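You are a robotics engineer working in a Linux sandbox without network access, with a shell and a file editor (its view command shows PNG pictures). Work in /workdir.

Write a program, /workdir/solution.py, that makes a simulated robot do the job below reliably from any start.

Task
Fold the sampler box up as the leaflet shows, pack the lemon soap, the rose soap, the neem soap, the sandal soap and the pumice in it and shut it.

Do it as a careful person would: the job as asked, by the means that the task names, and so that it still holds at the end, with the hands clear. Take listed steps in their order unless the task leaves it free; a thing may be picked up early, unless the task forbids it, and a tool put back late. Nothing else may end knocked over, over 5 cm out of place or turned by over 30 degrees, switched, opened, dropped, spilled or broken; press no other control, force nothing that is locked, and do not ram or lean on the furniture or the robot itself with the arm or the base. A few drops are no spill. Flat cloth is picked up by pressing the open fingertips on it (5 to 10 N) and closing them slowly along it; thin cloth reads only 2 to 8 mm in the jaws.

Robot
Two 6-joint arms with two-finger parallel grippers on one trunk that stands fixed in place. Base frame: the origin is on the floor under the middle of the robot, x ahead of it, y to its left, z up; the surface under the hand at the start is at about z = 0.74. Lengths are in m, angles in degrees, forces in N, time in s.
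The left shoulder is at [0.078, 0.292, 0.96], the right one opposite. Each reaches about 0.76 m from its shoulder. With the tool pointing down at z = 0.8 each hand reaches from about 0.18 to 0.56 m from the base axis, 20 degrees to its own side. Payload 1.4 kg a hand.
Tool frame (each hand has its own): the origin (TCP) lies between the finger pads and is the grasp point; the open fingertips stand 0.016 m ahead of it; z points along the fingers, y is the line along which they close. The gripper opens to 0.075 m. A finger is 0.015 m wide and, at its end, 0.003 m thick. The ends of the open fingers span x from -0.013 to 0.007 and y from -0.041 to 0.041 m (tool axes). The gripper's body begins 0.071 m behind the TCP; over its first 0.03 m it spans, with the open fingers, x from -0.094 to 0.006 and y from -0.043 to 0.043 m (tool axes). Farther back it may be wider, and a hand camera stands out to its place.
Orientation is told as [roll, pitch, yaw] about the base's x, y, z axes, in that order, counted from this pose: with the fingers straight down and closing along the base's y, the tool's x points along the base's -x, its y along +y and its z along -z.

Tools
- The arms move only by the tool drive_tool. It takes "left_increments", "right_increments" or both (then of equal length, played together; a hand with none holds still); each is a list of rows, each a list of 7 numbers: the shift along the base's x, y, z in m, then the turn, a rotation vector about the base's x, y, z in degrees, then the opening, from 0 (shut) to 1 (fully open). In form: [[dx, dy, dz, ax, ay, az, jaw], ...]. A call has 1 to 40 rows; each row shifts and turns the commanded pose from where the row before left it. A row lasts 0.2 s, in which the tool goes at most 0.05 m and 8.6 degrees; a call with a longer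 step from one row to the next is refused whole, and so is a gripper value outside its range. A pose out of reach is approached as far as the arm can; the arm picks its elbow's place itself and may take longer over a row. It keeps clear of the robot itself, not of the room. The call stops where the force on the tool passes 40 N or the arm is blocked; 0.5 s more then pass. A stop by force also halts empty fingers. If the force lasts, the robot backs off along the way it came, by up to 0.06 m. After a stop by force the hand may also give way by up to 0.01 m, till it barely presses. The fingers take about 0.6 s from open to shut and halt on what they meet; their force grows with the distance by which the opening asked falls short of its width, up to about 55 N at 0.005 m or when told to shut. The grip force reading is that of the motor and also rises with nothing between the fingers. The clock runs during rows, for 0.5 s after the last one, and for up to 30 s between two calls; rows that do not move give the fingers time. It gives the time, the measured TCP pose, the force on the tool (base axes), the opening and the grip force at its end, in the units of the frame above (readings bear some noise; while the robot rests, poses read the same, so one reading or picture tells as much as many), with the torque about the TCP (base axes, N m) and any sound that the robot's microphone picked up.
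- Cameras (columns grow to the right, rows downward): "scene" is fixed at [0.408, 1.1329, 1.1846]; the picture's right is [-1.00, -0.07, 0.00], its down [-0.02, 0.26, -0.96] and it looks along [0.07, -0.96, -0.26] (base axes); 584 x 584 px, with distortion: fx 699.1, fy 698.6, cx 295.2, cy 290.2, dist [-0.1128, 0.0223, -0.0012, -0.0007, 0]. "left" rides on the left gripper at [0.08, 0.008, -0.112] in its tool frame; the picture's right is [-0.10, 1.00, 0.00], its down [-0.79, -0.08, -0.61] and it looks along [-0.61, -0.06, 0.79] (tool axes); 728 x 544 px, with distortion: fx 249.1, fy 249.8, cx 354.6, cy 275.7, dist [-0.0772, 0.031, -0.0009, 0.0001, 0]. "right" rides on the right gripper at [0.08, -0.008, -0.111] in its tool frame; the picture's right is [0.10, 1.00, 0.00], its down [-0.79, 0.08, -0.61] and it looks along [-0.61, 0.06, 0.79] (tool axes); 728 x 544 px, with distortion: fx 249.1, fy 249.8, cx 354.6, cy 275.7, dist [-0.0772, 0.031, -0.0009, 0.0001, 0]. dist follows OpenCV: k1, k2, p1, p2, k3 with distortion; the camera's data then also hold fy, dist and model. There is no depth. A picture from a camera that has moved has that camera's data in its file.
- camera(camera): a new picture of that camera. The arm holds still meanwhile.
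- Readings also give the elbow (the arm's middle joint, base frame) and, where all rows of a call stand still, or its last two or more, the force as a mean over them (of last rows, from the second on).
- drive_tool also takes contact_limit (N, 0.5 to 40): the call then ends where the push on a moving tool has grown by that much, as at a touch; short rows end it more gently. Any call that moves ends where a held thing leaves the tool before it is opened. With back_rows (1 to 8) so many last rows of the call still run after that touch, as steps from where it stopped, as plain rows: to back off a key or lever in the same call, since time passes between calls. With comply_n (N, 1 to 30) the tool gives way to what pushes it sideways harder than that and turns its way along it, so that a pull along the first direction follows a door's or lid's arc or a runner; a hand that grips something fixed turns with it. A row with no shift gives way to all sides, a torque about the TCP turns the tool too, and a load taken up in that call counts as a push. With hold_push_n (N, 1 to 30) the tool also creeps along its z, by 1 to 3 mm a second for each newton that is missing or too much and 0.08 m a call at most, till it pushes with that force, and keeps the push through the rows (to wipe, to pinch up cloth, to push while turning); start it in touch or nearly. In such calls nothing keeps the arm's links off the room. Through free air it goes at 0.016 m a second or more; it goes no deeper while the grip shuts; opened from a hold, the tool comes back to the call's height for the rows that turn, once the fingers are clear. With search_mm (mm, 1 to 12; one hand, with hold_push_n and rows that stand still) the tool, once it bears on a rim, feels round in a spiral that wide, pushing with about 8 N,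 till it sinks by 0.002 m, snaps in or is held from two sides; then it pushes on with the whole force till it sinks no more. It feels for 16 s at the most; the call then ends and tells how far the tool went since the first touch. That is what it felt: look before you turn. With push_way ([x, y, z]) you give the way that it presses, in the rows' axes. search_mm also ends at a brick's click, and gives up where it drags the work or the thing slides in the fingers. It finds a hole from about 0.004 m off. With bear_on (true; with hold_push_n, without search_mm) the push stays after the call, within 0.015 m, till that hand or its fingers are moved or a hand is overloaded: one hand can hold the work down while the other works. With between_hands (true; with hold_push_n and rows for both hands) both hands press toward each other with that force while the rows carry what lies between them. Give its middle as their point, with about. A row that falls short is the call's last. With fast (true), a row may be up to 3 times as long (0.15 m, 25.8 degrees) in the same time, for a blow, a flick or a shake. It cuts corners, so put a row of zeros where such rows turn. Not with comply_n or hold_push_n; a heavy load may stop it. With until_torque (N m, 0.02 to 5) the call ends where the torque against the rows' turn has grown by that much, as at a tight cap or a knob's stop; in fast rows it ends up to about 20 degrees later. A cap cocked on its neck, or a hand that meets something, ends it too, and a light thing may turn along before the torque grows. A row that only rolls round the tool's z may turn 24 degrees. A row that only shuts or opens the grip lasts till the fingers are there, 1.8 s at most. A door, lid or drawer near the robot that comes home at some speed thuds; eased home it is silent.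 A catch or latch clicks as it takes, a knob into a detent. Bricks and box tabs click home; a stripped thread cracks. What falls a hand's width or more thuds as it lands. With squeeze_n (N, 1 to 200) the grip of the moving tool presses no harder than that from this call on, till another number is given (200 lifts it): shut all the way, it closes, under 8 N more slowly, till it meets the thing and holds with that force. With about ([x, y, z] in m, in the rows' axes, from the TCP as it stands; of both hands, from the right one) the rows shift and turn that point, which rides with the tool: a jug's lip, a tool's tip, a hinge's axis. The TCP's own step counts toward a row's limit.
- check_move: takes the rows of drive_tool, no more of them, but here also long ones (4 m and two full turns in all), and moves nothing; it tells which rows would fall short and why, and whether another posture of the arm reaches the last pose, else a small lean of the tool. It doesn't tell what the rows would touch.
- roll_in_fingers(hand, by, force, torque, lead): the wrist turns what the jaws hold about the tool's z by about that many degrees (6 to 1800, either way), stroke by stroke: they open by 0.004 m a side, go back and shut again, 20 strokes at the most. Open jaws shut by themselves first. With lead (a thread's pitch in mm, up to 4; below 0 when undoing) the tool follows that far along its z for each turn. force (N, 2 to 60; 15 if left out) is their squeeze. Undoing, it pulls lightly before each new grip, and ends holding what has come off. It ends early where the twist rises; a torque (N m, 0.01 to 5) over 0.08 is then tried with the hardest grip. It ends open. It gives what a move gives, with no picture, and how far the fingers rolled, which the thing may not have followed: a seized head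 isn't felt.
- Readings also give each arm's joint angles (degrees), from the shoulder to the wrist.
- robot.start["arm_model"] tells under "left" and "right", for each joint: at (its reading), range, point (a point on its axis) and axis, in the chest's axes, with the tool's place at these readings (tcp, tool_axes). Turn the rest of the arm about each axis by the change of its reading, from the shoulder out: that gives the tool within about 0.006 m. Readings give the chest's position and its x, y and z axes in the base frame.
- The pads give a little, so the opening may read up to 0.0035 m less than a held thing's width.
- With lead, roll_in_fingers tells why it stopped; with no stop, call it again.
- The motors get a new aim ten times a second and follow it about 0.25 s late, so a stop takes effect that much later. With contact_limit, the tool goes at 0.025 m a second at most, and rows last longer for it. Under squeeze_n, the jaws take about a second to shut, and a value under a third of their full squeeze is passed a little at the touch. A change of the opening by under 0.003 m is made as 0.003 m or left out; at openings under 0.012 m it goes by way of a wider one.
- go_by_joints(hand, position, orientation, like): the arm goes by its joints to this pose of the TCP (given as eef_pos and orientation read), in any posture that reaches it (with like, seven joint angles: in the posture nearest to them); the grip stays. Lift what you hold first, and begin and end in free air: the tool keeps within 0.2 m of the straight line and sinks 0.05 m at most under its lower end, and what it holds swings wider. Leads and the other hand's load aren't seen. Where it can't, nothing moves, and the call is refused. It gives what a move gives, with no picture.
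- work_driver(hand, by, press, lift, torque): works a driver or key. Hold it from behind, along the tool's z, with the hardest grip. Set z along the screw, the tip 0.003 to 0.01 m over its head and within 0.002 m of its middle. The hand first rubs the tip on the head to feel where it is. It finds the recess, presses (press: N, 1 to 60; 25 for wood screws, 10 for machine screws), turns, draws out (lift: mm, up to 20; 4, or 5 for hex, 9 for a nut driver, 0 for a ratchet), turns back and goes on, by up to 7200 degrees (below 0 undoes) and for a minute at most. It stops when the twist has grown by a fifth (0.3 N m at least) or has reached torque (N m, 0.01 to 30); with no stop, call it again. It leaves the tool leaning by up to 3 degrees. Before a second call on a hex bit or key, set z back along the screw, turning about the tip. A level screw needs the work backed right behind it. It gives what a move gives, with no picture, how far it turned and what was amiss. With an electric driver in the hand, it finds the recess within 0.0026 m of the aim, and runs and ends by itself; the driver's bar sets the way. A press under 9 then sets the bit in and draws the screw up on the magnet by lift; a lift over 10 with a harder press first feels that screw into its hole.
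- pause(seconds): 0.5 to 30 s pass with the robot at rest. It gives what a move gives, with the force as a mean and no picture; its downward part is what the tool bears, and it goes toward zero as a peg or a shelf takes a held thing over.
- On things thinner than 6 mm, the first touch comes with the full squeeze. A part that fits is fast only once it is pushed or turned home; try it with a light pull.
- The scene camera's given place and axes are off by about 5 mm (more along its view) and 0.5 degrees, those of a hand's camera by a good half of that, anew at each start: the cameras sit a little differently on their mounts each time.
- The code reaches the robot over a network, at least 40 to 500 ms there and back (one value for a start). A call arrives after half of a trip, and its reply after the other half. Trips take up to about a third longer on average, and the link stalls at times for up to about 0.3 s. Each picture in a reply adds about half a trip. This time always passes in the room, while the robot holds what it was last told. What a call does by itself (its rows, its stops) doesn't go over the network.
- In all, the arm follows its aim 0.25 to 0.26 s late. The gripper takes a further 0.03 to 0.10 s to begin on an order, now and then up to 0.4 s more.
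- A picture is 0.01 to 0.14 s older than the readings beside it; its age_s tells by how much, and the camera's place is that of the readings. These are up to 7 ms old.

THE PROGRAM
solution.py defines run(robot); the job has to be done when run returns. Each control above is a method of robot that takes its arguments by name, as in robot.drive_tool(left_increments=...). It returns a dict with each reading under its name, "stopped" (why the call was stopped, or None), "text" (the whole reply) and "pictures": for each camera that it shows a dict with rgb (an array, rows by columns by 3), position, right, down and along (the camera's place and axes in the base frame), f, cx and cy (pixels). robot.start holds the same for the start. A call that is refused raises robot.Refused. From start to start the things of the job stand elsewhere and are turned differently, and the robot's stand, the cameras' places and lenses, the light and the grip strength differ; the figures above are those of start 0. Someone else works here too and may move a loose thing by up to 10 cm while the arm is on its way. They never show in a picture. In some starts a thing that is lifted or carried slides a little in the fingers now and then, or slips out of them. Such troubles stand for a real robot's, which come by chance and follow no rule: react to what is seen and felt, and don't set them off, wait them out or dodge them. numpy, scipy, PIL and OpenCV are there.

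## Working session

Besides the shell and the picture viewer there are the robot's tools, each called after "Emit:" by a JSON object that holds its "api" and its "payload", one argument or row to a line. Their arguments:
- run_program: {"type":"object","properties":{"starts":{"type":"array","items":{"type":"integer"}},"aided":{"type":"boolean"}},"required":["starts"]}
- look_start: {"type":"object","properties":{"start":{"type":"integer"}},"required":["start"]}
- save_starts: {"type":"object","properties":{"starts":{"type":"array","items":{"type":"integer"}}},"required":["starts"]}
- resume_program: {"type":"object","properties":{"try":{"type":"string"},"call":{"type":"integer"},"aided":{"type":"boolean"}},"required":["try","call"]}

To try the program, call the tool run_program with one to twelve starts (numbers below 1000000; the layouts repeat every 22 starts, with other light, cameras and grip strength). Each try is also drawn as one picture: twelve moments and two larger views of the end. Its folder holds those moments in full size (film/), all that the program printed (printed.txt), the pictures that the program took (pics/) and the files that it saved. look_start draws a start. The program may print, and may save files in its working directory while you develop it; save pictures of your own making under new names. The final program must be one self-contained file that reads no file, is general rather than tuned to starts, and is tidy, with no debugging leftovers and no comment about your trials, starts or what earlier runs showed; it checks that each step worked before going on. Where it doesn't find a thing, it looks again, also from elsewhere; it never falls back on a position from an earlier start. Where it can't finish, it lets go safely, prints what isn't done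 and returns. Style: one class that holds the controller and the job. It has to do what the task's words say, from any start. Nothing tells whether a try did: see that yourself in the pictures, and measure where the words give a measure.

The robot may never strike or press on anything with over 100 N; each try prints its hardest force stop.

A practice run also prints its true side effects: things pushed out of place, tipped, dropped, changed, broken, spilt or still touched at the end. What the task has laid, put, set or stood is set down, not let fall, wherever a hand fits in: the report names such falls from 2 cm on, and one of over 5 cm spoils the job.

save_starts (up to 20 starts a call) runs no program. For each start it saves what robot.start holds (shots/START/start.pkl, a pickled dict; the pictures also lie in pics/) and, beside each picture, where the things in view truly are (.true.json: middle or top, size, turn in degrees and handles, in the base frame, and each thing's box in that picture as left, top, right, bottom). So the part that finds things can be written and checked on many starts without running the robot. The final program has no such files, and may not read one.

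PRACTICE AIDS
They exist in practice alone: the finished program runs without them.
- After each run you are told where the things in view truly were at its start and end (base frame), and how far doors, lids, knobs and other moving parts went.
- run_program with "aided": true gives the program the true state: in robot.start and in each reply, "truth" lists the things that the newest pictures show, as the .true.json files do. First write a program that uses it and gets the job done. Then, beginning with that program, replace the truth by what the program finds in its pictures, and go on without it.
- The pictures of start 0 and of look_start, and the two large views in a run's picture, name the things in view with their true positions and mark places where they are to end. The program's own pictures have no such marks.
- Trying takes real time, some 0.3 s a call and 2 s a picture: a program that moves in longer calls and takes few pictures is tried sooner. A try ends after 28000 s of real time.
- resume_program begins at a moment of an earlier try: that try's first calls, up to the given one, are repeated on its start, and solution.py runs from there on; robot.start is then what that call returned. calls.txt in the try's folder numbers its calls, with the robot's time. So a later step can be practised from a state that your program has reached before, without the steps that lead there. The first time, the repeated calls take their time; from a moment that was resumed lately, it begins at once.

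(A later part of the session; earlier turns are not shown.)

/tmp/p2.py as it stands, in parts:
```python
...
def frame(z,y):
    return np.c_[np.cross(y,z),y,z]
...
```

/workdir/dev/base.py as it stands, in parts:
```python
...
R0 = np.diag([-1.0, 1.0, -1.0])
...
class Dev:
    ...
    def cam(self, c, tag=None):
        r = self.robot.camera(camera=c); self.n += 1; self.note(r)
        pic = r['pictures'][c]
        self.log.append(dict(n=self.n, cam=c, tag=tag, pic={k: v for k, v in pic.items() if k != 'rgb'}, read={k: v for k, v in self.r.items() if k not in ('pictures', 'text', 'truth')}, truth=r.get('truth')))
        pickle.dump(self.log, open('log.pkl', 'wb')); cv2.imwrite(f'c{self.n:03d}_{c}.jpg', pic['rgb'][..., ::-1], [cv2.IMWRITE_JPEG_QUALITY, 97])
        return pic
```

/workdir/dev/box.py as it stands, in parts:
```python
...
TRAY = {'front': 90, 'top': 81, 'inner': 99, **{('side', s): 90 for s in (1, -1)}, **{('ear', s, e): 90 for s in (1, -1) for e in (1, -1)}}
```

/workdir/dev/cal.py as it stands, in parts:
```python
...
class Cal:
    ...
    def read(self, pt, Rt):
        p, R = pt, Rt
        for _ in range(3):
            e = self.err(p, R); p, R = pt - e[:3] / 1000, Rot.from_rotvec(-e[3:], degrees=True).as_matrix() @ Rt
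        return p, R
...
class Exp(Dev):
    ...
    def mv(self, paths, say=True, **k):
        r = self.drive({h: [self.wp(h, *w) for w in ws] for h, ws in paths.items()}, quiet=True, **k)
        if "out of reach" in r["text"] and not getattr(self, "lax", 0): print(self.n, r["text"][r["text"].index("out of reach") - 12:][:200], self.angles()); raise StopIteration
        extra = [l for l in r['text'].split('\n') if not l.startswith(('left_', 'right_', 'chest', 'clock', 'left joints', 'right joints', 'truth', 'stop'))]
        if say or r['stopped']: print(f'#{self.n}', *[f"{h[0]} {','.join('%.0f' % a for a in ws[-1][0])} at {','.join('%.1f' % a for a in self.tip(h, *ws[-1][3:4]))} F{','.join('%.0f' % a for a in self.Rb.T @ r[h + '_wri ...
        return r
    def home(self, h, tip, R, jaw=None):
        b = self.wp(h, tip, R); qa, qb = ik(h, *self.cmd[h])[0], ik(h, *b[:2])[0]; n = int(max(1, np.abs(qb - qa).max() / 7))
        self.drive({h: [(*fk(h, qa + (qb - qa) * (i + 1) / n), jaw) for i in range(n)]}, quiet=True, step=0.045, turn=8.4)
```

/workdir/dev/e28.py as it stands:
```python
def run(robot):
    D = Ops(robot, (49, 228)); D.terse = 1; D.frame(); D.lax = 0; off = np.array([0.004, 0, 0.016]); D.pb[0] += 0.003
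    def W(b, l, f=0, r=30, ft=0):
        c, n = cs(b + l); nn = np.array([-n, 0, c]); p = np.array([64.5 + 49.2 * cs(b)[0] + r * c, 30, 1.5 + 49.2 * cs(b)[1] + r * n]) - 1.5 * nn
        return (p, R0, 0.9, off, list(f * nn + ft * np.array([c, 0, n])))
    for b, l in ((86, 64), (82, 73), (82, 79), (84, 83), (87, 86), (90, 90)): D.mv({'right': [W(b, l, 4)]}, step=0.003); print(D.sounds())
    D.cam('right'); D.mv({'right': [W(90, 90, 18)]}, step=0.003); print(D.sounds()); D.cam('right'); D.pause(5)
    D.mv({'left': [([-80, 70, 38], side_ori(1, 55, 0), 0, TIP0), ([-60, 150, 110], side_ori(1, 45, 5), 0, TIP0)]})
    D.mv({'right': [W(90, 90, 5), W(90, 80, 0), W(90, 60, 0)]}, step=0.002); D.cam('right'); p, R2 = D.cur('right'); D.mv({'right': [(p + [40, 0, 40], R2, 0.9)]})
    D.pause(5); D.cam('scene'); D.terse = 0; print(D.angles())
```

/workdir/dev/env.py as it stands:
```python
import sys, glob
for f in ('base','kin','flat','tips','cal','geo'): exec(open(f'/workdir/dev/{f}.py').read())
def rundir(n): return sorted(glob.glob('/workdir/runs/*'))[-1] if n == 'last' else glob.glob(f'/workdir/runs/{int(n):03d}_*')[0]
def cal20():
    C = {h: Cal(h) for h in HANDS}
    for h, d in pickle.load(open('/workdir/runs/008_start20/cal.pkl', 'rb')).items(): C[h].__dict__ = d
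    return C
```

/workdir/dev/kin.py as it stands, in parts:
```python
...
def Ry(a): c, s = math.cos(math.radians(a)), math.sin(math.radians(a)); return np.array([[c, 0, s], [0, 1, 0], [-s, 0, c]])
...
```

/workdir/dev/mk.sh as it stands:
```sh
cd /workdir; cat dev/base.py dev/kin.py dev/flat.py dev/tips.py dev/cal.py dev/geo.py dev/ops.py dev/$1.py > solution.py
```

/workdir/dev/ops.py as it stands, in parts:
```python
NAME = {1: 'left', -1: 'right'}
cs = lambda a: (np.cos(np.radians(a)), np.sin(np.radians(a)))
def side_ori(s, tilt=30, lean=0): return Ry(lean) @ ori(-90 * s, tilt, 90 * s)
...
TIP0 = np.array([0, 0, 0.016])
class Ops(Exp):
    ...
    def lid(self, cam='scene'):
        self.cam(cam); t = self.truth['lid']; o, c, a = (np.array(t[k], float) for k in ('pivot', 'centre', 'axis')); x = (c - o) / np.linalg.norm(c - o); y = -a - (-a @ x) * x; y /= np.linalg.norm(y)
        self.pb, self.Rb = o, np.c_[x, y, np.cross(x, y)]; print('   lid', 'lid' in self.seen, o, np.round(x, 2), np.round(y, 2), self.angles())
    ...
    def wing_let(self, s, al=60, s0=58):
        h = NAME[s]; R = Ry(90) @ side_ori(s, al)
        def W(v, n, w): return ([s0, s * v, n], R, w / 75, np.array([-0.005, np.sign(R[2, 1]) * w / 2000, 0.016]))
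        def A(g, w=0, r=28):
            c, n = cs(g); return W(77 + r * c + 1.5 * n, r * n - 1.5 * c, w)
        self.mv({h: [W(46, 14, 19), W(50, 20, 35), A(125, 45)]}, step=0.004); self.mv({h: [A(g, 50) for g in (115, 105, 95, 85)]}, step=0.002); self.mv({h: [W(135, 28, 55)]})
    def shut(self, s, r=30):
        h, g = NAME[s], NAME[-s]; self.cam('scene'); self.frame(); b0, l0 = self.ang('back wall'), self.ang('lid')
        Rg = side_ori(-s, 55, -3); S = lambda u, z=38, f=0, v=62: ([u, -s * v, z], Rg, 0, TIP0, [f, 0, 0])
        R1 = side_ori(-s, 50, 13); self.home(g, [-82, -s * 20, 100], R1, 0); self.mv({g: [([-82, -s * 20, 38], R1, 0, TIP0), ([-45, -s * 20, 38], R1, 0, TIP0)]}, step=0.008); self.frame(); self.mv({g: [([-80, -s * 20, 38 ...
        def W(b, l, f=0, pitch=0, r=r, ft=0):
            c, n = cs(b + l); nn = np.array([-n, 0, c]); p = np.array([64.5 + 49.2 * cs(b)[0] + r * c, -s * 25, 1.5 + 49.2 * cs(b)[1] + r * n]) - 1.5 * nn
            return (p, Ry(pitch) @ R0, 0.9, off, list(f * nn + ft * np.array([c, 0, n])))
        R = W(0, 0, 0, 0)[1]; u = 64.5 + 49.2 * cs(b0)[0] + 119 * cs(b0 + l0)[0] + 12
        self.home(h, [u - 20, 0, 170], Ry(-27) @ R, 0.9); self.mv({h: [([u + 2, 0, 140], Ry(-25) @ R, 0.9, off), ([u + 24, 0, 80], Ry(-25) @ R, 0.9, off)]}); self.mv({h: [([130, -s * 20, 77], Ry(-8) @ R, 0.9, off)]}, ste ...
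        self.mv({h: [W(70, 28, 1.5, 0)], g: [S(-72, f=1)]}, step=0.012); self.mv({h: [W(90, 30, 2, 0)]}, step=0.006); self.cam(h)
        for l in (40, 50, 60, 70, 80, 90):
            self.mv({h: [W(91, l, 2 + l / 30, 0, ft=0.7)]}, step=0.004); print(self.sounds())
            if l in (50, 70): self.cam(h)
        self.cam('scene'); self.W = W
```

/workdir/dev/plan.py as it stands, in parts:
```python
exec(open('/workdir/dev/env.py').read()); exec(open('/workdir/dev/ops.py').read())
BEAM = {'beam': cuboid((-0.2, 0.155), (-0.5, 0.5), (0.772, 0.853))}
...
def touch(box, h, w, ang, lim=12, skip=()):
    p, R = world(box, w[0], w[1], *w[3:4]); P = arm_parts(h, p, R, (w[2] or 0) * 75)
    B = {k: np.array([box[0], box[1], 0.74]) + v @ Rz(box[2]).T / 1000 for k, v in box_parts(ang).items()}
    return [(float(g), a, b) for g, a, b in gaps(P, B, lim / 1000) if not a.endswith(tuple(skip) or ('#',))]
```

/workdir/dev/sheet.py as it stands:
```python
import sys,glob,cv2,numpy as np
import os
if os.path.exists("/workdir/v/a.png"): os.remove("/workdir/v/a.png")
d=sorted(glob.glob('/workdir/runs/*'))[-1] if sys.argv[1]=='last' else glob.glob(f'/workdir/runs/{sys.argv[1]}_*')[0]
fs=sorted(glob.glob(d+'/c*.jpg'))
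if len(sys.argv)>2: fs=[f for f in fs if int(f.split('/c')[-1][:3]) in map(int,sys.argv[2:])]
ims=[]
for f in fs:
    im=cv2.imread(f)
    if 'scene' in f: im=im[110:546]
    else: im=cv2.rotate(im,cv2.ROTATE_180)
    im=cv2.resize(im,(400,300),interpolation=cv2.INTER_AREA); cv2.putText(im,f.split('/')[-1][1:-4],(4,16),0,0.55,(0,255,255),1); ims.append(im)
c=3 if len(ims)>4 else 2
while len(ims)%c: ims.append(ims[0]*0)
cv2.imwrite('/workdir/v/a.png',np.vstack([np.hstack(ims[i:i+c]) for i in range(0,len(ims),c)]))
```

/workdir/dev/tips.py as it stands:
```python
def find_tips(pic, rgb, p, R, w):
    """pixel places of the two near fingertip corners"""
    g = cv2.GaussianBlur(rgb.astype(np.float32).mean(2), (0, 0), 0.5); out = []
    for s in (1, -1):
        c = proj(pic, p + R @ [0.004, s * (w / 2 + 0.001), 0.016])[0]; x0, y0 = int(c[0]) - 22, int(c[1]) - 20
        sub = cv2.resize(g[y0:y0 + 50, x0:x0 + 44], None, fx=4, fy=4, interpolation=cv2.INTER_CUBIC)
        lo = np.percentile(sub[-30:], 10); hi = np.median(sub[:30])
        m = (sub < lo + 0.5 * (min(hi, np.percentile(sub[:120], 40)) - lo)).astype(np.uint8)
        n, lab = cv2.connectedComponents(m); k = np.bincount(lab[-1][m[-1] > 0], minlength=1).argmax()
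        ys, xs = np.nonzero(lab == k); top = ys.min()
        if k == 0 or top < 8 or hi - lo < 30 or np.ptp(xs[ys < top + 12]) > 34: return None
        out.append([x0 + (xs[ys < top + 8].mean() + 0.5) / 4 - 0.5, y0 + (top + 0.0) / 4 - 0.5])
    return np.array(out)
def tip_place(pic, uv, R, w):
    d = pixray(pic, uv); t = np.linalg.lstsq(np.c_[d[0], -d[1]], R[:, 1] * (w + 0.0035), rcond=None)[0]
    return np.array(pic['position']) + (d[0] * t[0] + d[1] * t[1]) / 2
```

Emit:
{"api": "resume_program", "payload": {
  "try": "049_start20",
  "call": 228,
  "aided": true
}}

```text
start 20: the program ran to its end; ended at 493 s after 16 calls; force stops 0; side effects: none; picture: runs/050_start20/film.png
truly, at the start (base frame, m): sampler box middle [0.349, -0.086, 0.741], turned -91.0 degrees; lemon soap middle [0.315, 0.197, 0.749], turned 10.0 degrees; sampler box inside top [0.35, -0.086, 0.743], turned -91.0 degrees; rose soap middle [0.394, -0.285, 0.749], turned 177.0 degrees; neem soap middle [0.589, 0.128, 0.749], turned 51.0 degrees; sandal soap middle [0.283, -0.295, 0.749], turned -59.0 degrees; pumice middle [0.36, 0.101, 0.749], turned -167.0 degrees; sampler box right side middle [0.347, -0.192, 0.741], turned to -0.0 degrees (shut 90.0, open 0.0); sampler box left front ear middle [0.26, 0.022, 0.741], turned to -0.0 degrees (shut 90.0, open 0.0); sampler box left side middle [0.35, 0.021, 0.741], turned to -0.0 degrees (shut 90.0, open 0.0); sampler box right front ear middle [0.257, -0.19, 0.741], turned to -0.0 degrees (shut 90.0, open 0.0); sampler box right back ear middle [0.436, -0.193, 0.741], turned to 0.0 degrees (shut 90.0, open 0.0); sampler box front wall middle [0.259, -0.084, 0.741], turned to -0.0 degrees (shut 90.0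, open 0.0); sampler box back wall middle [0.438, -0.087, 0.741], turned to -0.0 degrees (shut 90.0, open 0.0); sampler box wall top middle [0.232, -0.084, 0.741], turned to -0.0 degrees (shut 90.0, open 0.0); sampler box inner wall middle [0.204, -0.083, 0.741], turned to 0.0 degrees (shut 90.0, open 0.0)
truly, at the end (base frame, m): sampler box middle [0.297, -0.115, 0.741], turned -85.0 degrees; lemon soap middle [0.315, 0.197, 0.749], turned 10.0 degrees; sampler box inside top [0.299, -0.115, 0.743], turned -85.0 degrees; rose soap middle [0.394, -0.285, 0.749], turned 177.0 degrees; neem soap middle [0.589, 0.128, 0.749], turned 51.0 degrees; sandal soap middle [0.283, -0.295, 0.749], turned -59.0 degrees; pumice middle [0.36, 0.101, 0.749], turned -167.0 degrees; sampler box lid middle [0.394, -0.106, 0.839], turned to 39.3 degrees (shut 90.0, open 0.0); sampler box left lid wing middle [0.369, -0.035, 0.842], turned to 103.4 degrees (shut 90.0, open 0.0); sampler box lid flap middle [0.374, -0.108, 0.897], turned to 92.5 degrees (shut 90.0, open 0.0); sampler box right lid wing middle [0.383, -0.18, 0.842], turned to 103.4 degrees (shut 90.0, open 0.0); sampler box back wall middle [0.378, -0.108, 0.76], turned to 50.1 degrees (shut 90.0, open 0.0); sampler box left back ear middle [0.354, -0.056, 0.766], turned to 88.4 degrees (shut 90.0, open 0.0); sampler box left side middle [0.29, -0.034, 0.766], turned to 90.5 degrees (shut 90.0, open 0.0); sampler box right back ear middle [0.363, -0.163, 0.766], turned to 90.0 degrees (shut 90.0, open 0.0); sampler box wall top middle [0.236, -0.121, 0.791], turned to 80.6 degrees (shut 90.0, open 0.0)
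truly, parts that move: sampler box right side turns from 90 (shut) to 0 (open) degrees: -0 at the start, -0 to 90.2 on the way, 90.2 at the end; sampler box left front ear turns from 90 (shut) to 0 (open) degrees: -0 at the start, -0 to -0 on the way, -0 at the end; sampler box left side turns from 90 (shut) to 0 (open) degrees: -0 at the start, -0 to 90.5 on the way, 90.5 at the end; sampler box right front ear turns from 90 (shut) to 0 (open) degrees: -0 at the start, -0 to 89.6 on the way, 89.6 at the end; sampler box right back ear turns from 90 (shut) to 0 (open) degrees: 0 at the start, 0 to 90 on the way, 90 at the end; sampler box front wall turns from 90 (shut) to 0 (open) degrees: -0 at the start, -0 to 89.5 on the way, 89.5 at the end; sampler box back wall turns from 90 (shut) to 0 (open) degrees: -0 at the start, -0 to 90.5 on the way, 50.1 at the end; sampler box wall top turns from 90 (shut) to 0 (open) degrees: -0 at the start, -0 to 80.6 on the way, 80.6 at the end
```

```bash
cd /workdir; cat $(ls -d runs/* | tail -1)/log.txt; python3 dev/sheet.py last
```

```text
#229 r 43,30,67 at 42.5,33.4,65.9 F1,-1,4   B[319, -114, 741] -85 t0 BW=90 LLW=103 L=56 LF=93
[]
#230 r 45,30,64 at 42.9,33.0,64.0 F2,1,3   B[319, -114, 741] -85 t0 BW=90 LLW=103 L=61 LF=93
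[]
#231 r 43,30,61 at 41.8,33.4,61.8 F-1,-0,4   B[319, -114, 741] -85 t0 BW=90 LLW=103 L=66 LF=93
[]
#232 r 41,30,59 at 40.7,33.9,60.4 F3,2,8   B[319, -114, 741] -85 t0 BW=90 LLW=103 L=69 LF=93
[]
#233 r 37,30,56 at 40.5,34.0,59.8 F4,0,15   B[319, -114, 741] -85 t0 BW=90 LLW=103 L=69 LF=93
[]
#234 r 34,30,52 at 40.1,33.5,58.8 F4,2,21   B[319, -114, 741] -85 t0 BW=90 LLW=103 L=69 LF=93
[]
#236 r 34,30,52 at 38.2,32.1,56.6 F2,-2,28   B[319, -114, 741] -85 t0 BW=90 LLW=103 L=69 LF=93
[]
#238 pause 5 B[319, -114, 741] -85 t0 BW=90 LLW=103 L=69 LF=93
#239 l -60,150,110 at -60.5,151.4,109.9 F-0,0,-2   B[319, -114, 741] -85 t0 BW=90 LLW=103 L=69 LF=92 RLW=103
#240 r 39,30,67 at 41.1,33.2,66.3 F1,1,1   B[317, -114, 741] -85 t0 BW=90 LLW=103 L=56 LF=92 RLW=103
#242 r 85,30,107 at 84.7,31.0,106.4 F-3,-0,-1   B[297, -115, 741] -85 t0 BW=50 LLW=103 L=39 LF=92 RLW=103
#243 pause 5 B[297, -115, 741] -85 t0 BW=50 LLW=103 L=39 LF=92 RLW=103
B[297, -115, 741] -85 t0 BW=50 LBE=88 LLW=103 LS=90 L=39 LF=92 RBE=90 RLW=103 RS=90 WT=81
```

View /workdir/v/a.png

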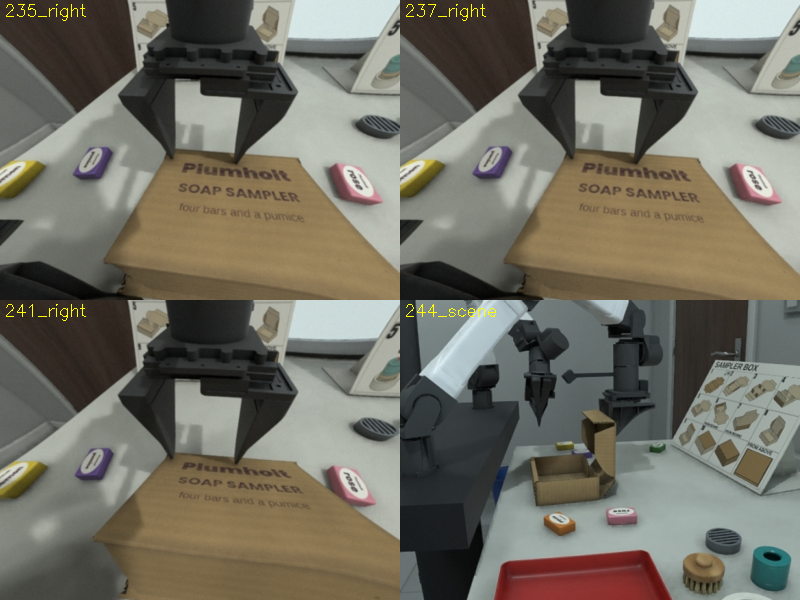

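```bash
cd /workdir; python3 - <<'E'
s=open('dev/e28.py').read()
s=s.replace("(49, 228)","(50, 231)").replace("    for b, l in ((86, 64), (82, 73), (82, 79), (84, 83), (87, 86), (90, 90)):","""    Rg = side_ori(1, 50, -6); S = lambda u, z, f=0: ([u, 48, z], Rg, 0, TIP0, [f, 0, 0])
    D.mv({'left': [S(-78, 42), S(-76, 68), S(-57, 68, 1.5)]}, step=0.006)
    D.mv({'right': [W(90, 76, 4)]}, step=0.002); D.cam('scene'); D.mv({'left': [S(-76, 68)]}, step=0.006)
    for b, l in ((90, 80), (90, 85), (90, 90)):""").replace("([-80, 70, 38], side_ori(1, 55, 0), 0, TIP0), ","")
open('dev/e28.py','w').write(s)
E
sh dev/mk.sh e28; python3 dev/dry.py 50 231 | cut -c1-150 | head -5
```

```text
REACH gap (np.float64(0.0), 'body', 'cam') {'left': array([ 0.253, -0.075,  0.84 ]), 'right': array([ 0.366, -0.086,  0.816])}
REACH gap (np.float64(0.0), 'finger1_3', 'cam') {'left': array([ 0.253, -0.075,  0.84 ]), 'right': array([ 0.359, -0.086,  0.814])}
REACH gap (np.float64(9.9), 'body', 'cam') {'left': array([ 0.229, -0.077,  0.839]), 'right': array([ 0.359, -0.086,  0.814])}
REACH gap (np.float64(9.8), 'body', 'cam') {'left': array([ 0.229, -0.077,  0.839]), 'right': array([ 0.359, -0.086,  0.812])}
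REACH gap (np.float64(9.9), 'body', 'cam') {'left': array([ 0.229, -0.077,  0.839]), 'right': array([ 0.36 , -0.086,  0.809])}
```

Emit:
{"api": "resume_program", "payload": {
  "try": "050_start20",
  "call": 231,
  "aided": true
}}

```text
start 20: the program ran to its end; ended at 499 s after 17 calls; force stops 0; side effects: none; picture: runs/051_start20/film.png
truly, at the start (base frame, m): sampler box middle [0.349, -0.086, 0.741], turned -91.0 degrees; lemon soap middle [0.315, 0.197, 0.749], turned 10.0 degrees; sampler box inside top [0.35, -0.086, 0.743], turned -91.0 degrees; rose soap middle [0.394, -0.285, 0.749], turned 177.0 degrees; neem soap middle [0.589, 0.128, 0.749], turned 51.0 degrees; sandal soap middle [0.283, -0.295, 0.749], turned -59.0 degrees; pumice middle [0.36, 0.101, 0.749], turned -167.0 degrees; sampler box right side middle [0.347, -0.192, 0.741], turned to -0.0 degrees (shut 90.0, open 0.0); sampler box left front ear middle [0.26, 0.022, 0.741], turned to -0.0 degrees (shut 90.0, open 0.0); sampler box left side middle [0.35, 0.021, 0.741], turned to -0.0 degrees (shut 90.0, open 0.0); sampler box right front ear middle [0.257, -0.19, 0.741], turned to -0.0 degrees (shut 90.0, open 0.0); sampler box right back ear middle [0.436, -0.193, 0.741], turned to 0.0 degrees (shut 90.0, open 0.0); sampler box front wall middle [0.259, -0.084, 0.741], turned to -0.0 degrees (shut 90.0, open 0.0); sampler box back wall middle [0.438, -0.087, 0.741], turned to -0.0 degrees (shut 90.0, open 0.0); sampler box wall top middle [0.232, -0.084, 0.741], turned to -0.0 degrees (shut 90.0, open 0.0); sampler box inner wall middle [0.204, -0.083, 0.741], turned to 0.0 degrees (shut 90.0, open 0.0)
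truly, at the end (base frame, m): sampler box middle [0.309, -0.116, 0.741], turned -84.0 degrees; lemon soap middle [0.315, 0.197, 0.749], turned 10.0 degrees; sampler box inside top [0.31, -0.116, 0.743], turned -84.0 degrees; rose soap middle [0.394, -0.285, 0.749], turned 177.0 degrees; neem soap middle [0.589, 0.128, 0.749], turned 51.0 degrees; sandal soap middle [0.283, -0.295, 0.749], turned -59.0 degrees; pumice middle [0.36, 0.101, 0.749], turned -167.0 degrees; sampler box lid middle [0.385, -0.108, 0.837], turned to 55.7 degrees (shut 90.0, open 0.0); sampler box left lid wing middle [0.361, -0.038, 0.834], turned to 103.4 degrees (shut 90.0, open 0.0); sampler box lid flap middle [0.349, -0.112, 0.887], turned to 92.6 degrees (shut 90.0, open 0.0); sampler box left back ear middle [0.365, -0.056, 0.766], turned to 88.4 degrees (shut 90.0, open 0.0); sampler box back wall middle [0.388, -0.108, 0.761], turned to 51.7 degrees (shut 90.0, open 0.0); sampler box right lid wing middle [0.375, -0.182, 0.834], turned to 103.4 degrees (shut 90.0, open 0.0); sampler box right back ear middle [0.375, -0.163, 0.766], turned to 88.7 degrees (shut 90.0, open 0.0); sampler box left side middle [0.301, -0.035, 0.766], turned to 90.5 degrees (shut 90.0, open 0.0); sampler box left front ear middle [0.242, -0.07, 0.766], turned to 89.6 degrees (shut 90.0, open 0.0)
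truly, parts that move: sampler box right side turns from 90 (shut) to 0 (open) degrees: -0 at the start, -0 to 90.2 on the way, 90.2 at the end; sampler box left front ear turns from 90 (shut) to 0 (open) degrees: -0 at the start, -0 to 89.6 on the way, 89.6 at the end; sampler box left side turns from 90 (shut) to 0 (open) degrees: -0 at the start, -0 to 90.5 on the way, 90.5 at the end; sampler box right front ear turns from 90 (shut) to 0 (open) degrees: -0 at the start, -0 to 89.6 on the way, 89.6 at the end; sampler box right back ear turns from 90 (shut) to 0 (open) degrees: 0 at the start, 0 to 88.7 on the way, 88.7 at the end; sampler box front wall turns from 90 (shut) to 0 (open) degrees: -0 at the start, -0 to 89.5 on the way, 89.5 at the end; sampler box back wall turns from 90 (shut) to 0 (open) degrees: -0 at the start, -0 to 90.5 on the way, 51.7 at the end; sampler box wall top turns from 90 (shut) to 0 (open) degrees: -0 at the start, -0 to 80.6 on the way, 80.6 at the end
```

```bash
cd /workdir; cat $(ls -d runs/* | tail -1)/log.txt; python3 dev/sheet.py last
```

```text
#232 l -57,48,68 at -56.0,48.5,69.2 F-2,1,0   B[319, -114, 741] -85 t0 BW=90 LLW=103 L=66 LF=102 RLW=103
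#233 r 36,30,59 at 39.6,33.5,59.7 F3,1,7   B[319, -114, 741] -85 t0 BW=90 LLW=103 L=72 LF=101 RLW=103
#235 l -76,48,68 at -75.9,49.6,68.5 F0,-0,1   B[319, -114, 741] -85 t0 BW=90 LLW=103 L=73 LF=99 RLW=103
#236 r 35,30,57 at 38.4,33.3,57.1 F1,0,4   B[319, -114, 741] -85 t0 BW=90 LLW=103 L=78 LF=98 RLW=103
[]
#237 r 35,30,55 at 38.5,33.2,54.1 F-1,0,5   B[319, -114, 741] -85 t0 BW=90 LLW=103 L=85 LF=95 RLW=103
[]
#238 r 34,30,52 at 38.1,33.5,51.8 F2,1,5   B[319, -114, 741] -85 t0 BW=90 LLW=103 L=91 LF=92 RLW=103
[]
#240 r 34,30,52 at 38.8,32.3,50.0 F-0,-0,14   B[319, -114, 741] -85 t0 BW=90 LLW=103 L=93 LF=92
[]
#242 pause 5 B[319, -114, 741] -85 t0 BW=90 LLW=103 L=93 LF=92
#243 l -60,150,110 at -58.0,149.7,111.1 F0,-0,-1   B[319, -114, 741] -85 t0 BW=90 LLW=103 L=93 LF=92 RLW=103
#244 r 39,30,67 at 40.7,32.0,65.3 F-0,1,0   B[314, -115, 741] -84 t0 BW=84 LLW=103 L=68 LF=93 RLW=103
#246 r 85,30,107 at 84.2,30.1,105.9 F-3,-2,0   B[309, -116, 741] -84 t0 BW=52 LLW=103 L=56 LF=93 RLW=103
#247 pause 5 B[309, -116, 741] -84 t0 BW=52 LLW=103 L=56 LF=93 RLW=103
B[309, -116, 741] -84 t0 BW=52 LBE=88 LFE=90 LLW=103 LS=90 L=56 LF=93 RBE=89 RLW=103 RS=90
```

```bash
cd /workdir
cat > /tmp/t.py <<'E'
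exec(open('/workdir/dev/plan.py').read())
A=lambda b,l:{**TRAY,'back':b,'lid':l,'flap':58,('wing',1):100,('wing',-1):100}
for v,t,p,z in ((62,55,-3,38),(70,55,-3,38),(75,55,-3,38)):
    w=([-71,v,z],side_ori(1,t,p),0,TIP0)
    print(v,t,p,[ (l,*[g for g in touch((0.30,-0.11,10),'left',w,A(90,l),40) if g[2] in ('lid','flap',('wing',1))][:1]) for l in (30,40,50,58)])
E
python3 /tmp/t.py
cat > dev/e29.py <<'E'
def run(robot):
    D = Ops(robot, (40, 177)); D.terse = 1; D.lid(); s = -1; h = 'right'
    R = Ry(90) @ side_ori(s, 60)
    def W(v, n, w, f=(0, 0)): return ([62, s * v, n], R, w / 75, np.array([-0.005, np.sign(R[2, 1]) * w / 2000, 0.016]), [0, s * f[0], f[1]])
    def A(g, w=0, r=28, f=2, over=0):
        c, n = cs(g); return W(77 + r * c + 1.5 * n, r * n - 1.5 * c + over * c, w, (-f * n, f * c))
    a = W(135, 28, 55); D.home(h, a[0] + np.array([40, 0, 0]), a[1], a[2]); D.mv({h: [a, W(97, 28, 55)]})
    D.mv({h: [A(90, 55), A(105, 55), A(115, 50)]}, step=0.008); D.mv({h: [A(95, 55, f=0)]}, step=0.002); D.mv({h: [a]})
    D.wing_let(1); D.cam('scene'); D.frame()
    D.home('left', [-60, 170, 130], side_ori(1, 30)); D.home('right', [0, -170, 200], R0); D.shut(-1, r=22)
E
python3 - <<'E'
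s=open('/workdir/dev/ops.py').read()
s=s.replace("for l in (40, 50, 60, 70, 80, 90):","for l in (40, 47, 54):").replace("f=0, v=62:","f=0, v=70:").replace("-s * 25, 1.5 + 49.2","-s * 30, 1.5 + 49.2")
open('/workdir/dev/ops.py','w').write(s)
E
sh dev/mk.sh e29
```

```text
62 55 -3 [(30, (12.3, 'body', 'flap')), (40, (10.8, 'finger1_3', 'flap')), (50, (10.4, 'finger1_3', 'flap')), (58, (7.2, 'finger1_1', 'flap'))]
70 55 -3 [(30, (19.2, 'body', 'flap')), (40, (18.3, 'finger1_3', 'flap')), (50, (17.7, 'finger1_3', 'flap')), (58, (14.9, 'finger1_1', 'flap'))]
75 55 -3 [(30, (23.8, 'body', 'flap')), (40, (22.9, 'finger1_3', 'flap')), (50, (22.3, 'finger1_3', 'flap')), (58, (19.7, 'finger1_1', 'flap'))]
```

Emit:
{"api": "resume_program", "payload": {
  "try": "040_start20",
  "call": 177,
  "aided": true
}}

```text
start 20: the program crashed; ended at 401 s after 15 calls; force stops 0; side effects: none; picture: runs/052_start20/film.png
truly, at the start (base frame, m): sampler box middle [0.349, -0.086, 0.741], turned -91.0 degrees; lemon soap middle [0.315, 0.197, 0.749], turned 10.0 degrees; sampler box inside top [0.35, -0.086, 0.743], turned -91.0 degrees; rose soap middle [0.394, -0.285, 0.749], turned 177.0 degrees; neem soap middle [0.589, 0.128, 0.749], turned 51.0 degrees; sandal soap middle [0.283, -0.295, 0.749], turned -59.0 degrees; pumice middle [0.36, 0.101, 0.749], turned -167.0 degrees; sampler box right side middle [0.347, -0.192, 0.741], turned to -0.0 degrees (shut 90.0, open 0.0); sampler box left front ear middle [0.26, 0.022, 0.741], turned to -0.0 degrees (shut 90.0, open 0.0); sampler box left side middle [0.35, 0.021, 0.741], turned to -0.0 degrees (shut 90.0, open 0.0); sampler box right front ear middle [0.257, -0.19, 0.741], turned to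 -0.0 degrees (shut 90.0, open 0.0); sampler box right back ear middle [0.436, -0.193, 0.741], turned to 0.0 degrees (shut 90.0, open 0.0); sampler box front wall middle [0.259, -0.084, 0.741], turned to -0.0 degrees (shut 90.0, open 0.0); sampler box back wall middle [0.438, -0.087, 0.741], turned to -0.0 degrees (shut 90.0, open 0.0); sampler box wall top middle [0.232, -0.084, 0.741], turned to -0.0 degrees (shut 90.0, open 0.0); sampler box inner wall middle [0.204, -0.083, 0.741], turned to 0.0 degrees (shut 90.0, open 0.0)
truly, at the end (base frame, m): sampler box middle [0.291, -0.116, 0.741], turned -80.0 degrees; lemon soap middle [0.315, 0.197, 0.749], turned 10.0 degrees; sampler box inside top [0.292, -0.116, 0.743], turned -80.0 degrees; rose soap middle [0.394, -0.285, 0.749], turned 177.0 degrees; neem soap middle [0.589, 0.128, 0.749], turned 51.0 degrees; sandal soap middle [0.283, -0.295, 0.749], turned -59.0 degrees; pumice middle [0.36, 0.101, 0.749], turned -167.0 degrees; sampler box wall top middle [0.23, -0.127, 0.791], turned to 80.5 degrees (shut 90.0, open 0.0); sampler box front wall middle [0.227, -0.127, 0.766], turned to 89.5 degrees (shut 90.0, open 0.0); sampler box inner wall middle [0.234, -0.126, 0.767], turned to 98.6 degrees (shut 90.0, open 0.0); sampler box right front ear middle [0.239, -0.178, 0.766], turned to 89.6 degrees (shut 90.0, open 0.0); sampler box left side middle [0.276, -0.036, 0.766], turned to 90.5 degrees (shut 90.0, open 0.0); sampler box right side middle [0.305, -0.196, 0.766], turned to 90.2 degrees (shut 90.0, open 0.0); sampler box left back ear middle [0.342, -0.052, 0.766], turned to 87.9 degrees (shut 90.0, open 0.0); sampler box right back ear middle [0.36, -0.158, 0.766], turned to 90.1 degrees (shut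 90.0, open 0.0); sampler box back wall middle [0.375, -0.101, 0.754], turned to 30.9 degrees (shut 90.0, open 0.0)
truly, parts that move: sampler box right side turns from 90 (shut) to 0 (open) degrees: -0 at the start, -0 to 90.2 on the way, 90.2 at the end; sampler box left front ear turns from 90 (shut) to 0 (open) degrees: -0 at the start, -0 to -0 on the way, -0 at the end; sampler box left side turns from 90 (shut) to 0 (open) degrees: -0 at the start, -0 to 90.5 on the way, 90.5 at the end; sampler box right front ear turns from 90 (shut) to 0 (open) degrees: -0 at the start, -0 to 89.6 on the way, 89.6 at the end; sampler box right back ear turns from 90 (shut) to 0 (open) degrees: 0 at the start, 0 to 90.2 on the way, 90.1 at the end; sampler box front wall turns from 90 (shut) to 0 (open) degrees: -0 at the start, -0 to 89.5 on the way, 89.5 at the end; sampler box back wall turns from 90 (shut) to 0 (open) degrees: -0 at the start, -0 to 60.1 on the way, 30.9 at the end; sampler box wall top turns from 90 (shut) to 0 (open) degrees: -0 at the start, -0 to 80.5 on the way, 80.5 at the end
Traceback (most recent call last):
  File "solution.py", line 498, in run
    D.home('left', [-60, 170, 130], side_ori(1, 30)); D.home('right', [0, -170, 200], R0); D.shut(-1, r=22)
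                                                                                           ~~~~~~^^^^^^^^^^
  File "solution.py", line 478, in shut
    R1 = side_ori(-s, 50, 13); self.home(g, [-82, -s * 20, 100], R1, 0); self.mv({g: [([-82, -s * 20, 38], R1, 0, TIP0), ([-45, -s * 20, 38], R1, 0, TIP0)]}, step=0.008); self.frame(); self.mv({g: [([-80, -s * 20, 38], R1, 0, TIP0), S(-76), S(-72)]}); off = np.array([0.004, 0, 0.016])
                                                                         ~~~~~~~^^^^^^^^^^^^^^^^^^^^^^^^^^^^^^^^^^^^^^^^^^^^^^^^^^^^^^^^^^^^^^^^^^^^^^^^^^^^^^^^^^^^^^^^^
  File "solution.py", line 243, in mv
    if "out of reach" in r["text"] and not getattr(self, "lax", 0): print(self.n, r["text"][r["text"].index("out of reach") - 12:][:200], self.angles()); raise StopIteration
                                                                                                                                                          ^^^^^^^^^^^^^^^^^^^
StopIteration
```

```bash
cd /workdir; cat $(ls -d runs/* | tail -1)/log.txt; python3 dev/sheet.py last
```

```text
   lid True [ 0.415 -0.081  0.778] [0.02 0.   1.  ] [-0.07  1.    0.  ] B[317, -88, 741] -86 t0 BW=47 LLW=172 L=41 LF=58 RLW=84
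#180 r 62,-97,28 at 59.7,-97.3,26.8 F-1,0,-1   B[317, -88, 741] -86 t0 BW=47 LLW=172 L=41 LF=58 RLW=84
#181 r 62,-67,26 at 61.8,-64.3,24.7 F-1,-1,-0   B[317, -87, 741] -86 t0 BW=47 LLW=172 L=42 LF=58 RLW=119
#182 r 62,-76,28 at 61.3,-73.9,27.5 F-1,-2,-1   B[317, -87, 741] -86 t0 BW=47 LLW=172 L=42 LF=58 RLW=104
#183 r 62,-135,28 at 62.8,-133.4,27.9 F-1,2,2   B[317, -87, 741] -86 t0 BW=47 LLW=172 L=42 LF=58 RLW=104
#184 l 58,62,24 at 58.6,63.2,23.6 F-1,-1,-0   B[291, -116, 741] -80 t0 BW=36 LLW=104 L=23 LF=58 RLW=103
#185 l 58,81,28 at 58.1,82.4,28.2 F0,0,1   B[291, -116, 741] -80 t0 BW=31 LLW=104 L=21 LF=58 RLW=103
#186 l 58,135,28 at 57.8,135.4,28.3 F-1,-0,-2   B[291, -116, 741] -80 t0 BW=31 LLW=104 L=21 LF=58 RLW=103
192 ]
left hand out of reach, approached as far as the arm can: row 7 (row 7: the arm would meet the robot's body; short by 0.007 m and 0.0 degrees)
right_eef_pos: [0.3199, -0.2823, 0.9564]
right_orientat B[291, -116, 741] -80 t0 BW=31
```

```bash
cd /workdir; python3 - <<'E'
s=open('/workdir/dev/ops.py').read()
i=s.index("R1 = side_ori(-s, 50, 13)"); j=s.index("off = np.array([0.004, 0, 0.016])",i)
s=s[:i]+"self.home(g, S(-76, 100)[0], Rg, 0); self.mv({g: [S(-76), S(-72)]}); "+s[j:]
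s=s.replace("    def shut(self","""    def drag(self, s, dx, dy=0):
        h = NAME[s]; self.frame(); R = side_ori(s, 10); d = self.Rb.T @ [dx, dy, 0]; self.home(h, [0, 0, 90], R, 0)
        self.mv({h: [([0, 0, 8], R, 0, TIP0)]}, False); self.mv({h: [([0, 0, 3], R, 0, TIP0, [0, 0, -5]), (d + [0, 0, 3], R, 0, TIP0, [2, 0, -5])]}, step=0.008); self.mv({h: [(d + [0, 0, 90], R, 0, TIP0)]}); self.frame()
    def shut(self""")
open('/workdir/dev/ops.py','w').write(s)
E
cat > dev/e29.py <<'E'
def run(robot):
    D = Ops(robot, (52, 190)); D.terse = 1; D.frame(); D.drag(1, 38, 10)
    D.home('left', [-60, 170, 130], side_ori(1, 30)); D.shut(-1, r=22)
E
sh dev/mk.sh e29; sed -n 186,193p runs/052_start20/calls.txt | cut -c1-100
```

```text
186 391.9 s drive_tool
187 391.9 s camera
188 393.7 s drive_tool
189 397.3 s drive_tool
190 397.4 s camera
191 399.0 s drive_tool
192 401.0 s drive_tool
```

Emit:
{"api": "resume_program", "payload": {
  "try": "052_start20",
  "call": 190,
  "aided": true
}}

```text
start 20: the program crashed; ended at 411 s after 8 calls; force stops 0; side effects: none; picture: runs/053_start20/film.png
truly, at the start (base frame, m): sampler box middle [0.349, -0.086, 0.741], turned -91.0 degrees; lemon soap middle [0.315, 0.197, 0.749], turned 10.0 degrees; sampler box inside top [0.35, -0.086, 0.743], turned -91.0 degrees; rose soap middle [0.394, -0.285, 0.749], turned 177.0 degrees; neem soap middle [0.589, 0.128, 0.749], turned 51.0 degrees; sandal soap middle [0.283, -0.295, 0.749], turned -59.0 degrees; pumice middle [0.36, 0.101, 0.749], turned -167.0 degrees; sampler box right side middle [0.347, -0.192, 0.741], turned to -0.0 degrees (shut 90.0, open 0.0); sampler box left front ear middle [0.26, 0.022, 0.741], turned to -0.0 degrees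 (shut 90.0, open 0.0); sampler box left side middle [0.35, 0.021, 0.741], turned to -0.0 degrees (shut 90.0, open 0.0); sampler box right front ear middle [0.257, -0.19, 0.741], turned to -0.0 degrees (shut 90.0, open 0.0); sampler box right back ear middle [0.436, -0.193, 0.741], turned to 0.0 degrees (shut 90.0, open 0.0); sampler box front wall middle [0.259, -0.084, 0.741], turned to -0.0 degrees (shut 90.0, open 0.0); sampler box back wall middle [0.438, -0.087, 0.741], turned to -0.0 degrees (shut 90.0, open 0.0); sampler box wall top middle [0.232, -0.084, 0.741], turned to -0.0 degrees (shut 90.0, open 0.0); sampler box inner wall middle [0.204, -0.083, 0.741], turned to 0.0 degrees (shut 90.0, open 0.0)
truly, at the end (base frame, m): sampler box middle [0.316, -0.11, 0.741], turned -80.0 degrees; lemon soap middle [0.315, 0.197, 0.749], turned 10.0 degrees; sampler box inside top [0.318, -0.109, 0.743], turned -80.0 degrees; rose soap middle [0.394, -0.285, 0.749], turned 177.0 degrees; neem soap middle [0.589, 0.128, 0.749], turned 51.0 degrees; sandal soap middle [0.283, -0.295, 0.749], turned -59.0 degrees; pumice middle [0.36, 0.101, 0.749], turned -167.0 degrees; sampler box left side middle [0.302, -0.029, 0.766], turned to 90.5 degrees (shut 90.0, open 0.0); sampler box wall top middle [0.255, -0.12, 0.791], turned to 80.5 degrees (shut 90.0, open 0.0); sampler box front wall middle [0.252, -0.121, 0.766], turned to 89.5 degrees (shut 90.0, open 0.0); sampler box inner wall middle [0.259, -0.119, 0.767], turned to 98.6 degrees (shut 90.0, open 0.0); sampler box left back ear middle [0.368, -0.046, 0.766], turned to 87.9 degrees (shut 90.0, open 0.0); sampler box right side middle [0.33, -0.19, 0.766], turned to 90.2 degrees (shut 90.0, open 0.0); sampler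 box back wall middle [0.401, -0.095, 0.753], turned to 29.1 degrees (shut 90.0, open 0.0); sampler box right back ear middle [0.385, -0.152, 0.766], turned to 90.1 degrees (shut 90.0, open 0.0); sampler box left lid wing middle [0.437, -0.015, 0.824], turned to 103.5 degrees (shut 90.0, open 0.0)
truly, parts that move: sampler box right side turns from 90 (shut) to 0 (open) degrees: -0 at the start, -0 to 90.2 on the way, 90.2 at the end; sampler box left front ear turns from 90 (shut) to 0 (open) degrees: -0 at the start, -0 to -0 on the way, -0 at the end; sampler box left side turns from 90 (shut) to 0 (open) degrees: -0 at the start, -0 to 90.5 on the way, 90.5 at the end; sampler box right front ear turns from 90 (shut) to 0 (open) degrees: -0 at the start, -0 to 89.6 on the way, 89.6 at the end; sampler box right back ear turns from 90 (shut) to 0 (open) degrees: 0 at the start, 0 to 90.1 on the way, 90.1 at the end; sampler box front wall turns from 90 (shut) to 0 (open) degrees: -0 at the start, -0 to 89.5 on the way, 89.5 at the end; sampler box back wall turns from 90 (shut) to 0 (open) degrees: -0 at the start, -0 to 47.3 on the way, 29.1 at the end; sampler box wall top turns from 90 (shut) to 0 (open) degrees: -0 at the start, -0 to 80.5 on the way, 80.5 at the end
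Traceback (most recent call last):
  File "solution.py", line 494, in run
    D.home('left', [-60, 170, 130], side_ori(1, 30)); D.shut(-1, r=22)
                                                      ~~~~~~^^^^^^^^^^
  File "solution.py", line 481, in shut
    self.home(g, S(-76, 100)[0], Rg, 0); self.mv({g: [S(-76), S(-72)]}); off = np.array([0.004, 0, 0.016])
                                         ~~~~~~~^^^^^^^^^^^^^^^^^^^^^^^
  File "solution.py", line 243, in mv
    if "out of reach" in r["text"] and not getattr(self, "lax", 0): print(self.n, r["text"][r["text"].index("out of reach") - 12:][:200], self.angles()); raise StopIteration
                                                                                                                                                          ^^^^^^^^^^^^^^^^^^^
StopIteration
```

```bash
cd /workdir; cat $(ls -d runs/* | tail -1)/log.txt; python3 dev/sheet.py last
```

```text
#193 l 39,3,3 at 41.0,7.4,2.0 F-1,0,3   B[316, -110, 741] -80 t0 BW=29
#194 l 39,3,90 at 39.3,4.6,91.2 F-0,3,-0   B[316, -110, 741] -80 t0 BW=29
198 ]
left hand out of reach, approached as far as the arm can: row 2 (row 2: the arm would meet the robot's body; short by 0.012 m and 0.0 degrees)
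right_eef_pos: [0.3198, -0.2823, 0.9565]
right_orientat B[316, -110, 741] -80 t0 BW=29 LLW=104
```

```bash
cd /workdir; sed -i 's/(52, 190)/(53, 194)/; s/D.drag(1, 38, 10)/D.drag(1, 25, 0)/' dev/e29.py; sed -i 's/Rg = side_ori(-s, 55, -3)/Rg = side_ori(-s, 55, 0)/; s/Ry(-25) @ R/Ry(-30) @ R/g; s/Ry(-27) @ R/Ry(-32) @ R/; s/u + 24, 0, 80/u + 26, 0, 80/; s/Ry(-8) @ R, 0.9/Ry(-12) @ R, 0.9/' dev/ops.py; sh dev/mk.sh e29
```

```text
(no output)
```

Emit:
{"api": "resume_program", "payload": {
  "try": "053_start20",
  "call": 194,
  "aided": true
}}

```text
start 20: the program crashed; ended at 410 s after 4 calls; force stops 0; side effects: none; picture: runs/054_start20/film.png
truly, at the start (base frame, m): sampler box middle [0.349, -0.086, 0.741], turned -91.0 degrees; lemon soap middle [0.315, 0.197, 0.749], turned 10.0 degrees; sampler box inside top [0.35, -0.086, 0.743], turned -91.0 degrees; rose soap middle [0.394, -0.285, 0.749], turned 177.0 degrees; neem soap middle [0.589, 0.128, 0.749], turned 51.0 degrees; sandal soap middle [0.283, -0.295, 0.749], turned -59.0 degrees; pumice middle [0.36, 0.101, 0.749], turned -167.0 degrees; sampler box right side middle [0.347, -0.192, 0.741], turned to -0.0 degrees (shut 90.0, open 0.0); sampler box left front ear middle [0.26, 0.022, 0.741], turned to -0.0 degrees (shut 90.0, open 0.0); sampler box left side middle [0.35, 0.021, 0.741], turned to -0.0 degrees (shut 90.0, open 0.0); sampler box right front ear middle [0.257, -0.19, 0.741], turned to -0.0 degrees (shut 90.0, open 0.0); sampler box right back ear middle [0.436, -0.193, 0.741], turned to 0.0 degrees (shut 90.0, open 0.0); sampler box front wall middle [0.259, -0.084, 0.741], turned to -0.0 degrees (shut 90.0, open 0.0); sampler box back wall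 middle [0.438, -0.087, 0.741], turned to -0.0 degrees (shut 90.0, open 0.0); sampler box wall top middle [0.232, -0.084, 0.741], turned to -0.0 degrees (shut 90.0, open 0.0); sampler box inner wall middle [0.204, -0.083, 0.741], turned to 0.0 degrees (shut 90.0, open 0.0)
truly, at the end (base frame, m): sampler box middle [0.333, -0.11, 0.741], turned -80.0 degrees; lemon soap middle [0.315, 0.197, 0.749], turned 10.0 degrees; sampler box inside top [0.335, -0.109, 0.743], turned -80.0 degrees; rose soap middle [0.394, -0.285, 0.749], turned 177.0 degrees; sandal soap middle [0.283, -0.295, 0.749], turned -59.0 degrees; pumice middle [0.36, 0.101, 0.749], turned -167.0 degrees; sampler box wall top middle [0.273, -0.12, 0.791], turned to 80.5 degrees (shut 90.0, open 0.0); sampler box inner wall middle [0.277, -0.12, 0.767], turned to 98.5 degrees (shut 90.0, open 0.0); sampler box front wall middle [0.27, -0.121, 0.766], turned to 89.5 degrees (shut 90.0, open 0.0); sampler box left back ear middle [0.385, -0.046, 0.766], turned to 87.9 degrees (shut 90.0, open 0.0); sampler box left side middle [0.319, -0.029, 0.766], turned to 90.5 degrees (shut 90.0, open 0.0); sampler box right back ear middle [0.403, -0.152, 0.766], turned to 90.1 degrees (shut 90.0, open 0.0); sampler box back wall middle [0.418, -0.094, 0.753], turned to 28.7 degrees (shut 90.0, open 0.0); sampler box right side middle [0.348, -0.19, 0.766], turned to 90.2 degrees (shut 90.0, open 0.0); sampler box lid middle [0.478, -0.084, 0.81], turned to 19.8 degrees (shut 90.0, open 0.0); sampler box left lid wing middle [0.454, -0.014, 0.823], turned to 103.5 degrees (shut 90.0, open 0.0)
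truly, parts that move: sampler box right side turns from 90 (shut) to 0 (open) degrees: -0 at the start, -0 to 90.2 on the way, 90.2 at the end; sampler box left front ear turns from 90 (shut) to 0 (open) degrees: -0 at the start, -0 to -0 on the way, -0 at the end; sampler box left side turns from 90 (shut) to 0 (open) degrees: -0 at the start, -0 to 90.5 on the way, 90.5 at the end; sampler box right front ear turns from 90 (shut) to 0 (open) degrees: -0 at the start, -0 to 89.6 on the way, 89.6 at the end; sampler box right back ear turns from 90 (shut) to 0 (open) degrees: 0 at the start, 0 to 90.1 on the way, 90.1 at the end; sampler box front wall turns from 90 (shut) to 0 (open) degrees: -0 at the start, -0 to 89.5 on the way, 89.5 at the end; sampler box back wall turns from 90 (shut) to 0 (open) degrees: -0 at the start, -0 to 30.9 on the way, 28.7 at the end; sampler box wall top turns from 90 (shut) to 0 (open) degrees: -0 at the start, -0 to 80.5 on the way, 80.5 at the end
Traceback (most recent call last):
  File "solution.py", line 493, in run
    D = Ops(robot, (53, 194)); D.terse = 1; D.frame(); D.drag(1, 25, 0)
                                                       ~~~~~~^^^^^^^^^^
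  File "solution.py", line 477, in drag
    self.mv({h: [([0, 0, 8], R, 0, TIP0)]}, False); self.mv({h: [([0, 0, 3], R, 0, TIP0, [0, 0, -5]), (d + [0, 0, 3], R, 0, TIP0, [2, 0, -5])]}, step=0.008); self.mv({h: [(d + [0, 0, 90], R, 0, TIP0)]}); self.frame()
                                                                                                                                                              ~~~~~~~^^^^^^^^^^^^^^^^^^^^^^^^^^^^^^^^^^^^^
  File "solution.py", line 243, in mv
    if "out of reach" in r["text"] and not getattr(self, "lax", 0): print(self.n, r["text"][r["text"].index("out of reach") - 12:][:200], self.angles()); raise StopIteration
                                                                                                                                                          ^^^^^^^^^^^^^^^^^^^
StopIteration
```

```bash
cd /workdir; cat $(ls -d runs/* | tail -1)/log.txt; python3 dev/sheet.py last
```

```text
#197 l 25,-4,3 at 23.9,2.1,2.2 F-2,3,3   B[333, -109, 741] -80 t0 BW=29
198 ]
left hand out of reach, approached as far as the arm can: row 3 (row 3: the arm would meet the other arm; short by 0.021 m and 0.0 degrees)
right_eef_pos: [0.3198, -0.2823, 0.9565]
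right_orientation B[333, -110, 741] -80 t0 BW=29Traceback (most recent call last):
  File "/workdir/dev/sheet.py", line 15, in <module>
    cv2.imwrite('/workdir/v/a.png',np.vstack([np.hstack(ims[i:i+c]) for i in range(0,len(ims),c)]))
                                   ~~~~~~~~~^^^^^^^^^^^^^^^^^^^^^^^^^^^^^^^^^^^^^^^^^^^^^^^^^^^^^^
    return _nx.concatenate(arrs, 0, dtype=dtype, casting=casting)
           ~~~~~~~~~~~~~~~^^^^^^^^^^^^^^^^^^^^^^^^^^^^^^^^^^^^^^^
ValueError: need at least one array to concatenate
```

```bash
cd /workdir; cat > dev/e29.py <<'E'
def run(robot):
    D = Ops(robot, (54, 198)); D.terse = 1; D.frame(); D.home('right', [30, -230, 200], R0)
    D.mv({'left': [([0, 10, 90], side_ori(1, 10), 0, TIP0)]})
    D.home('left', [-60, 170, 130], side_ori(1, 30)); D.shut(-1, r=22)
E
sh dev/mk.sh e29; python3 dev/dry.py 54 198 | cut -c1-150 | head
```

```text
reach ok
```

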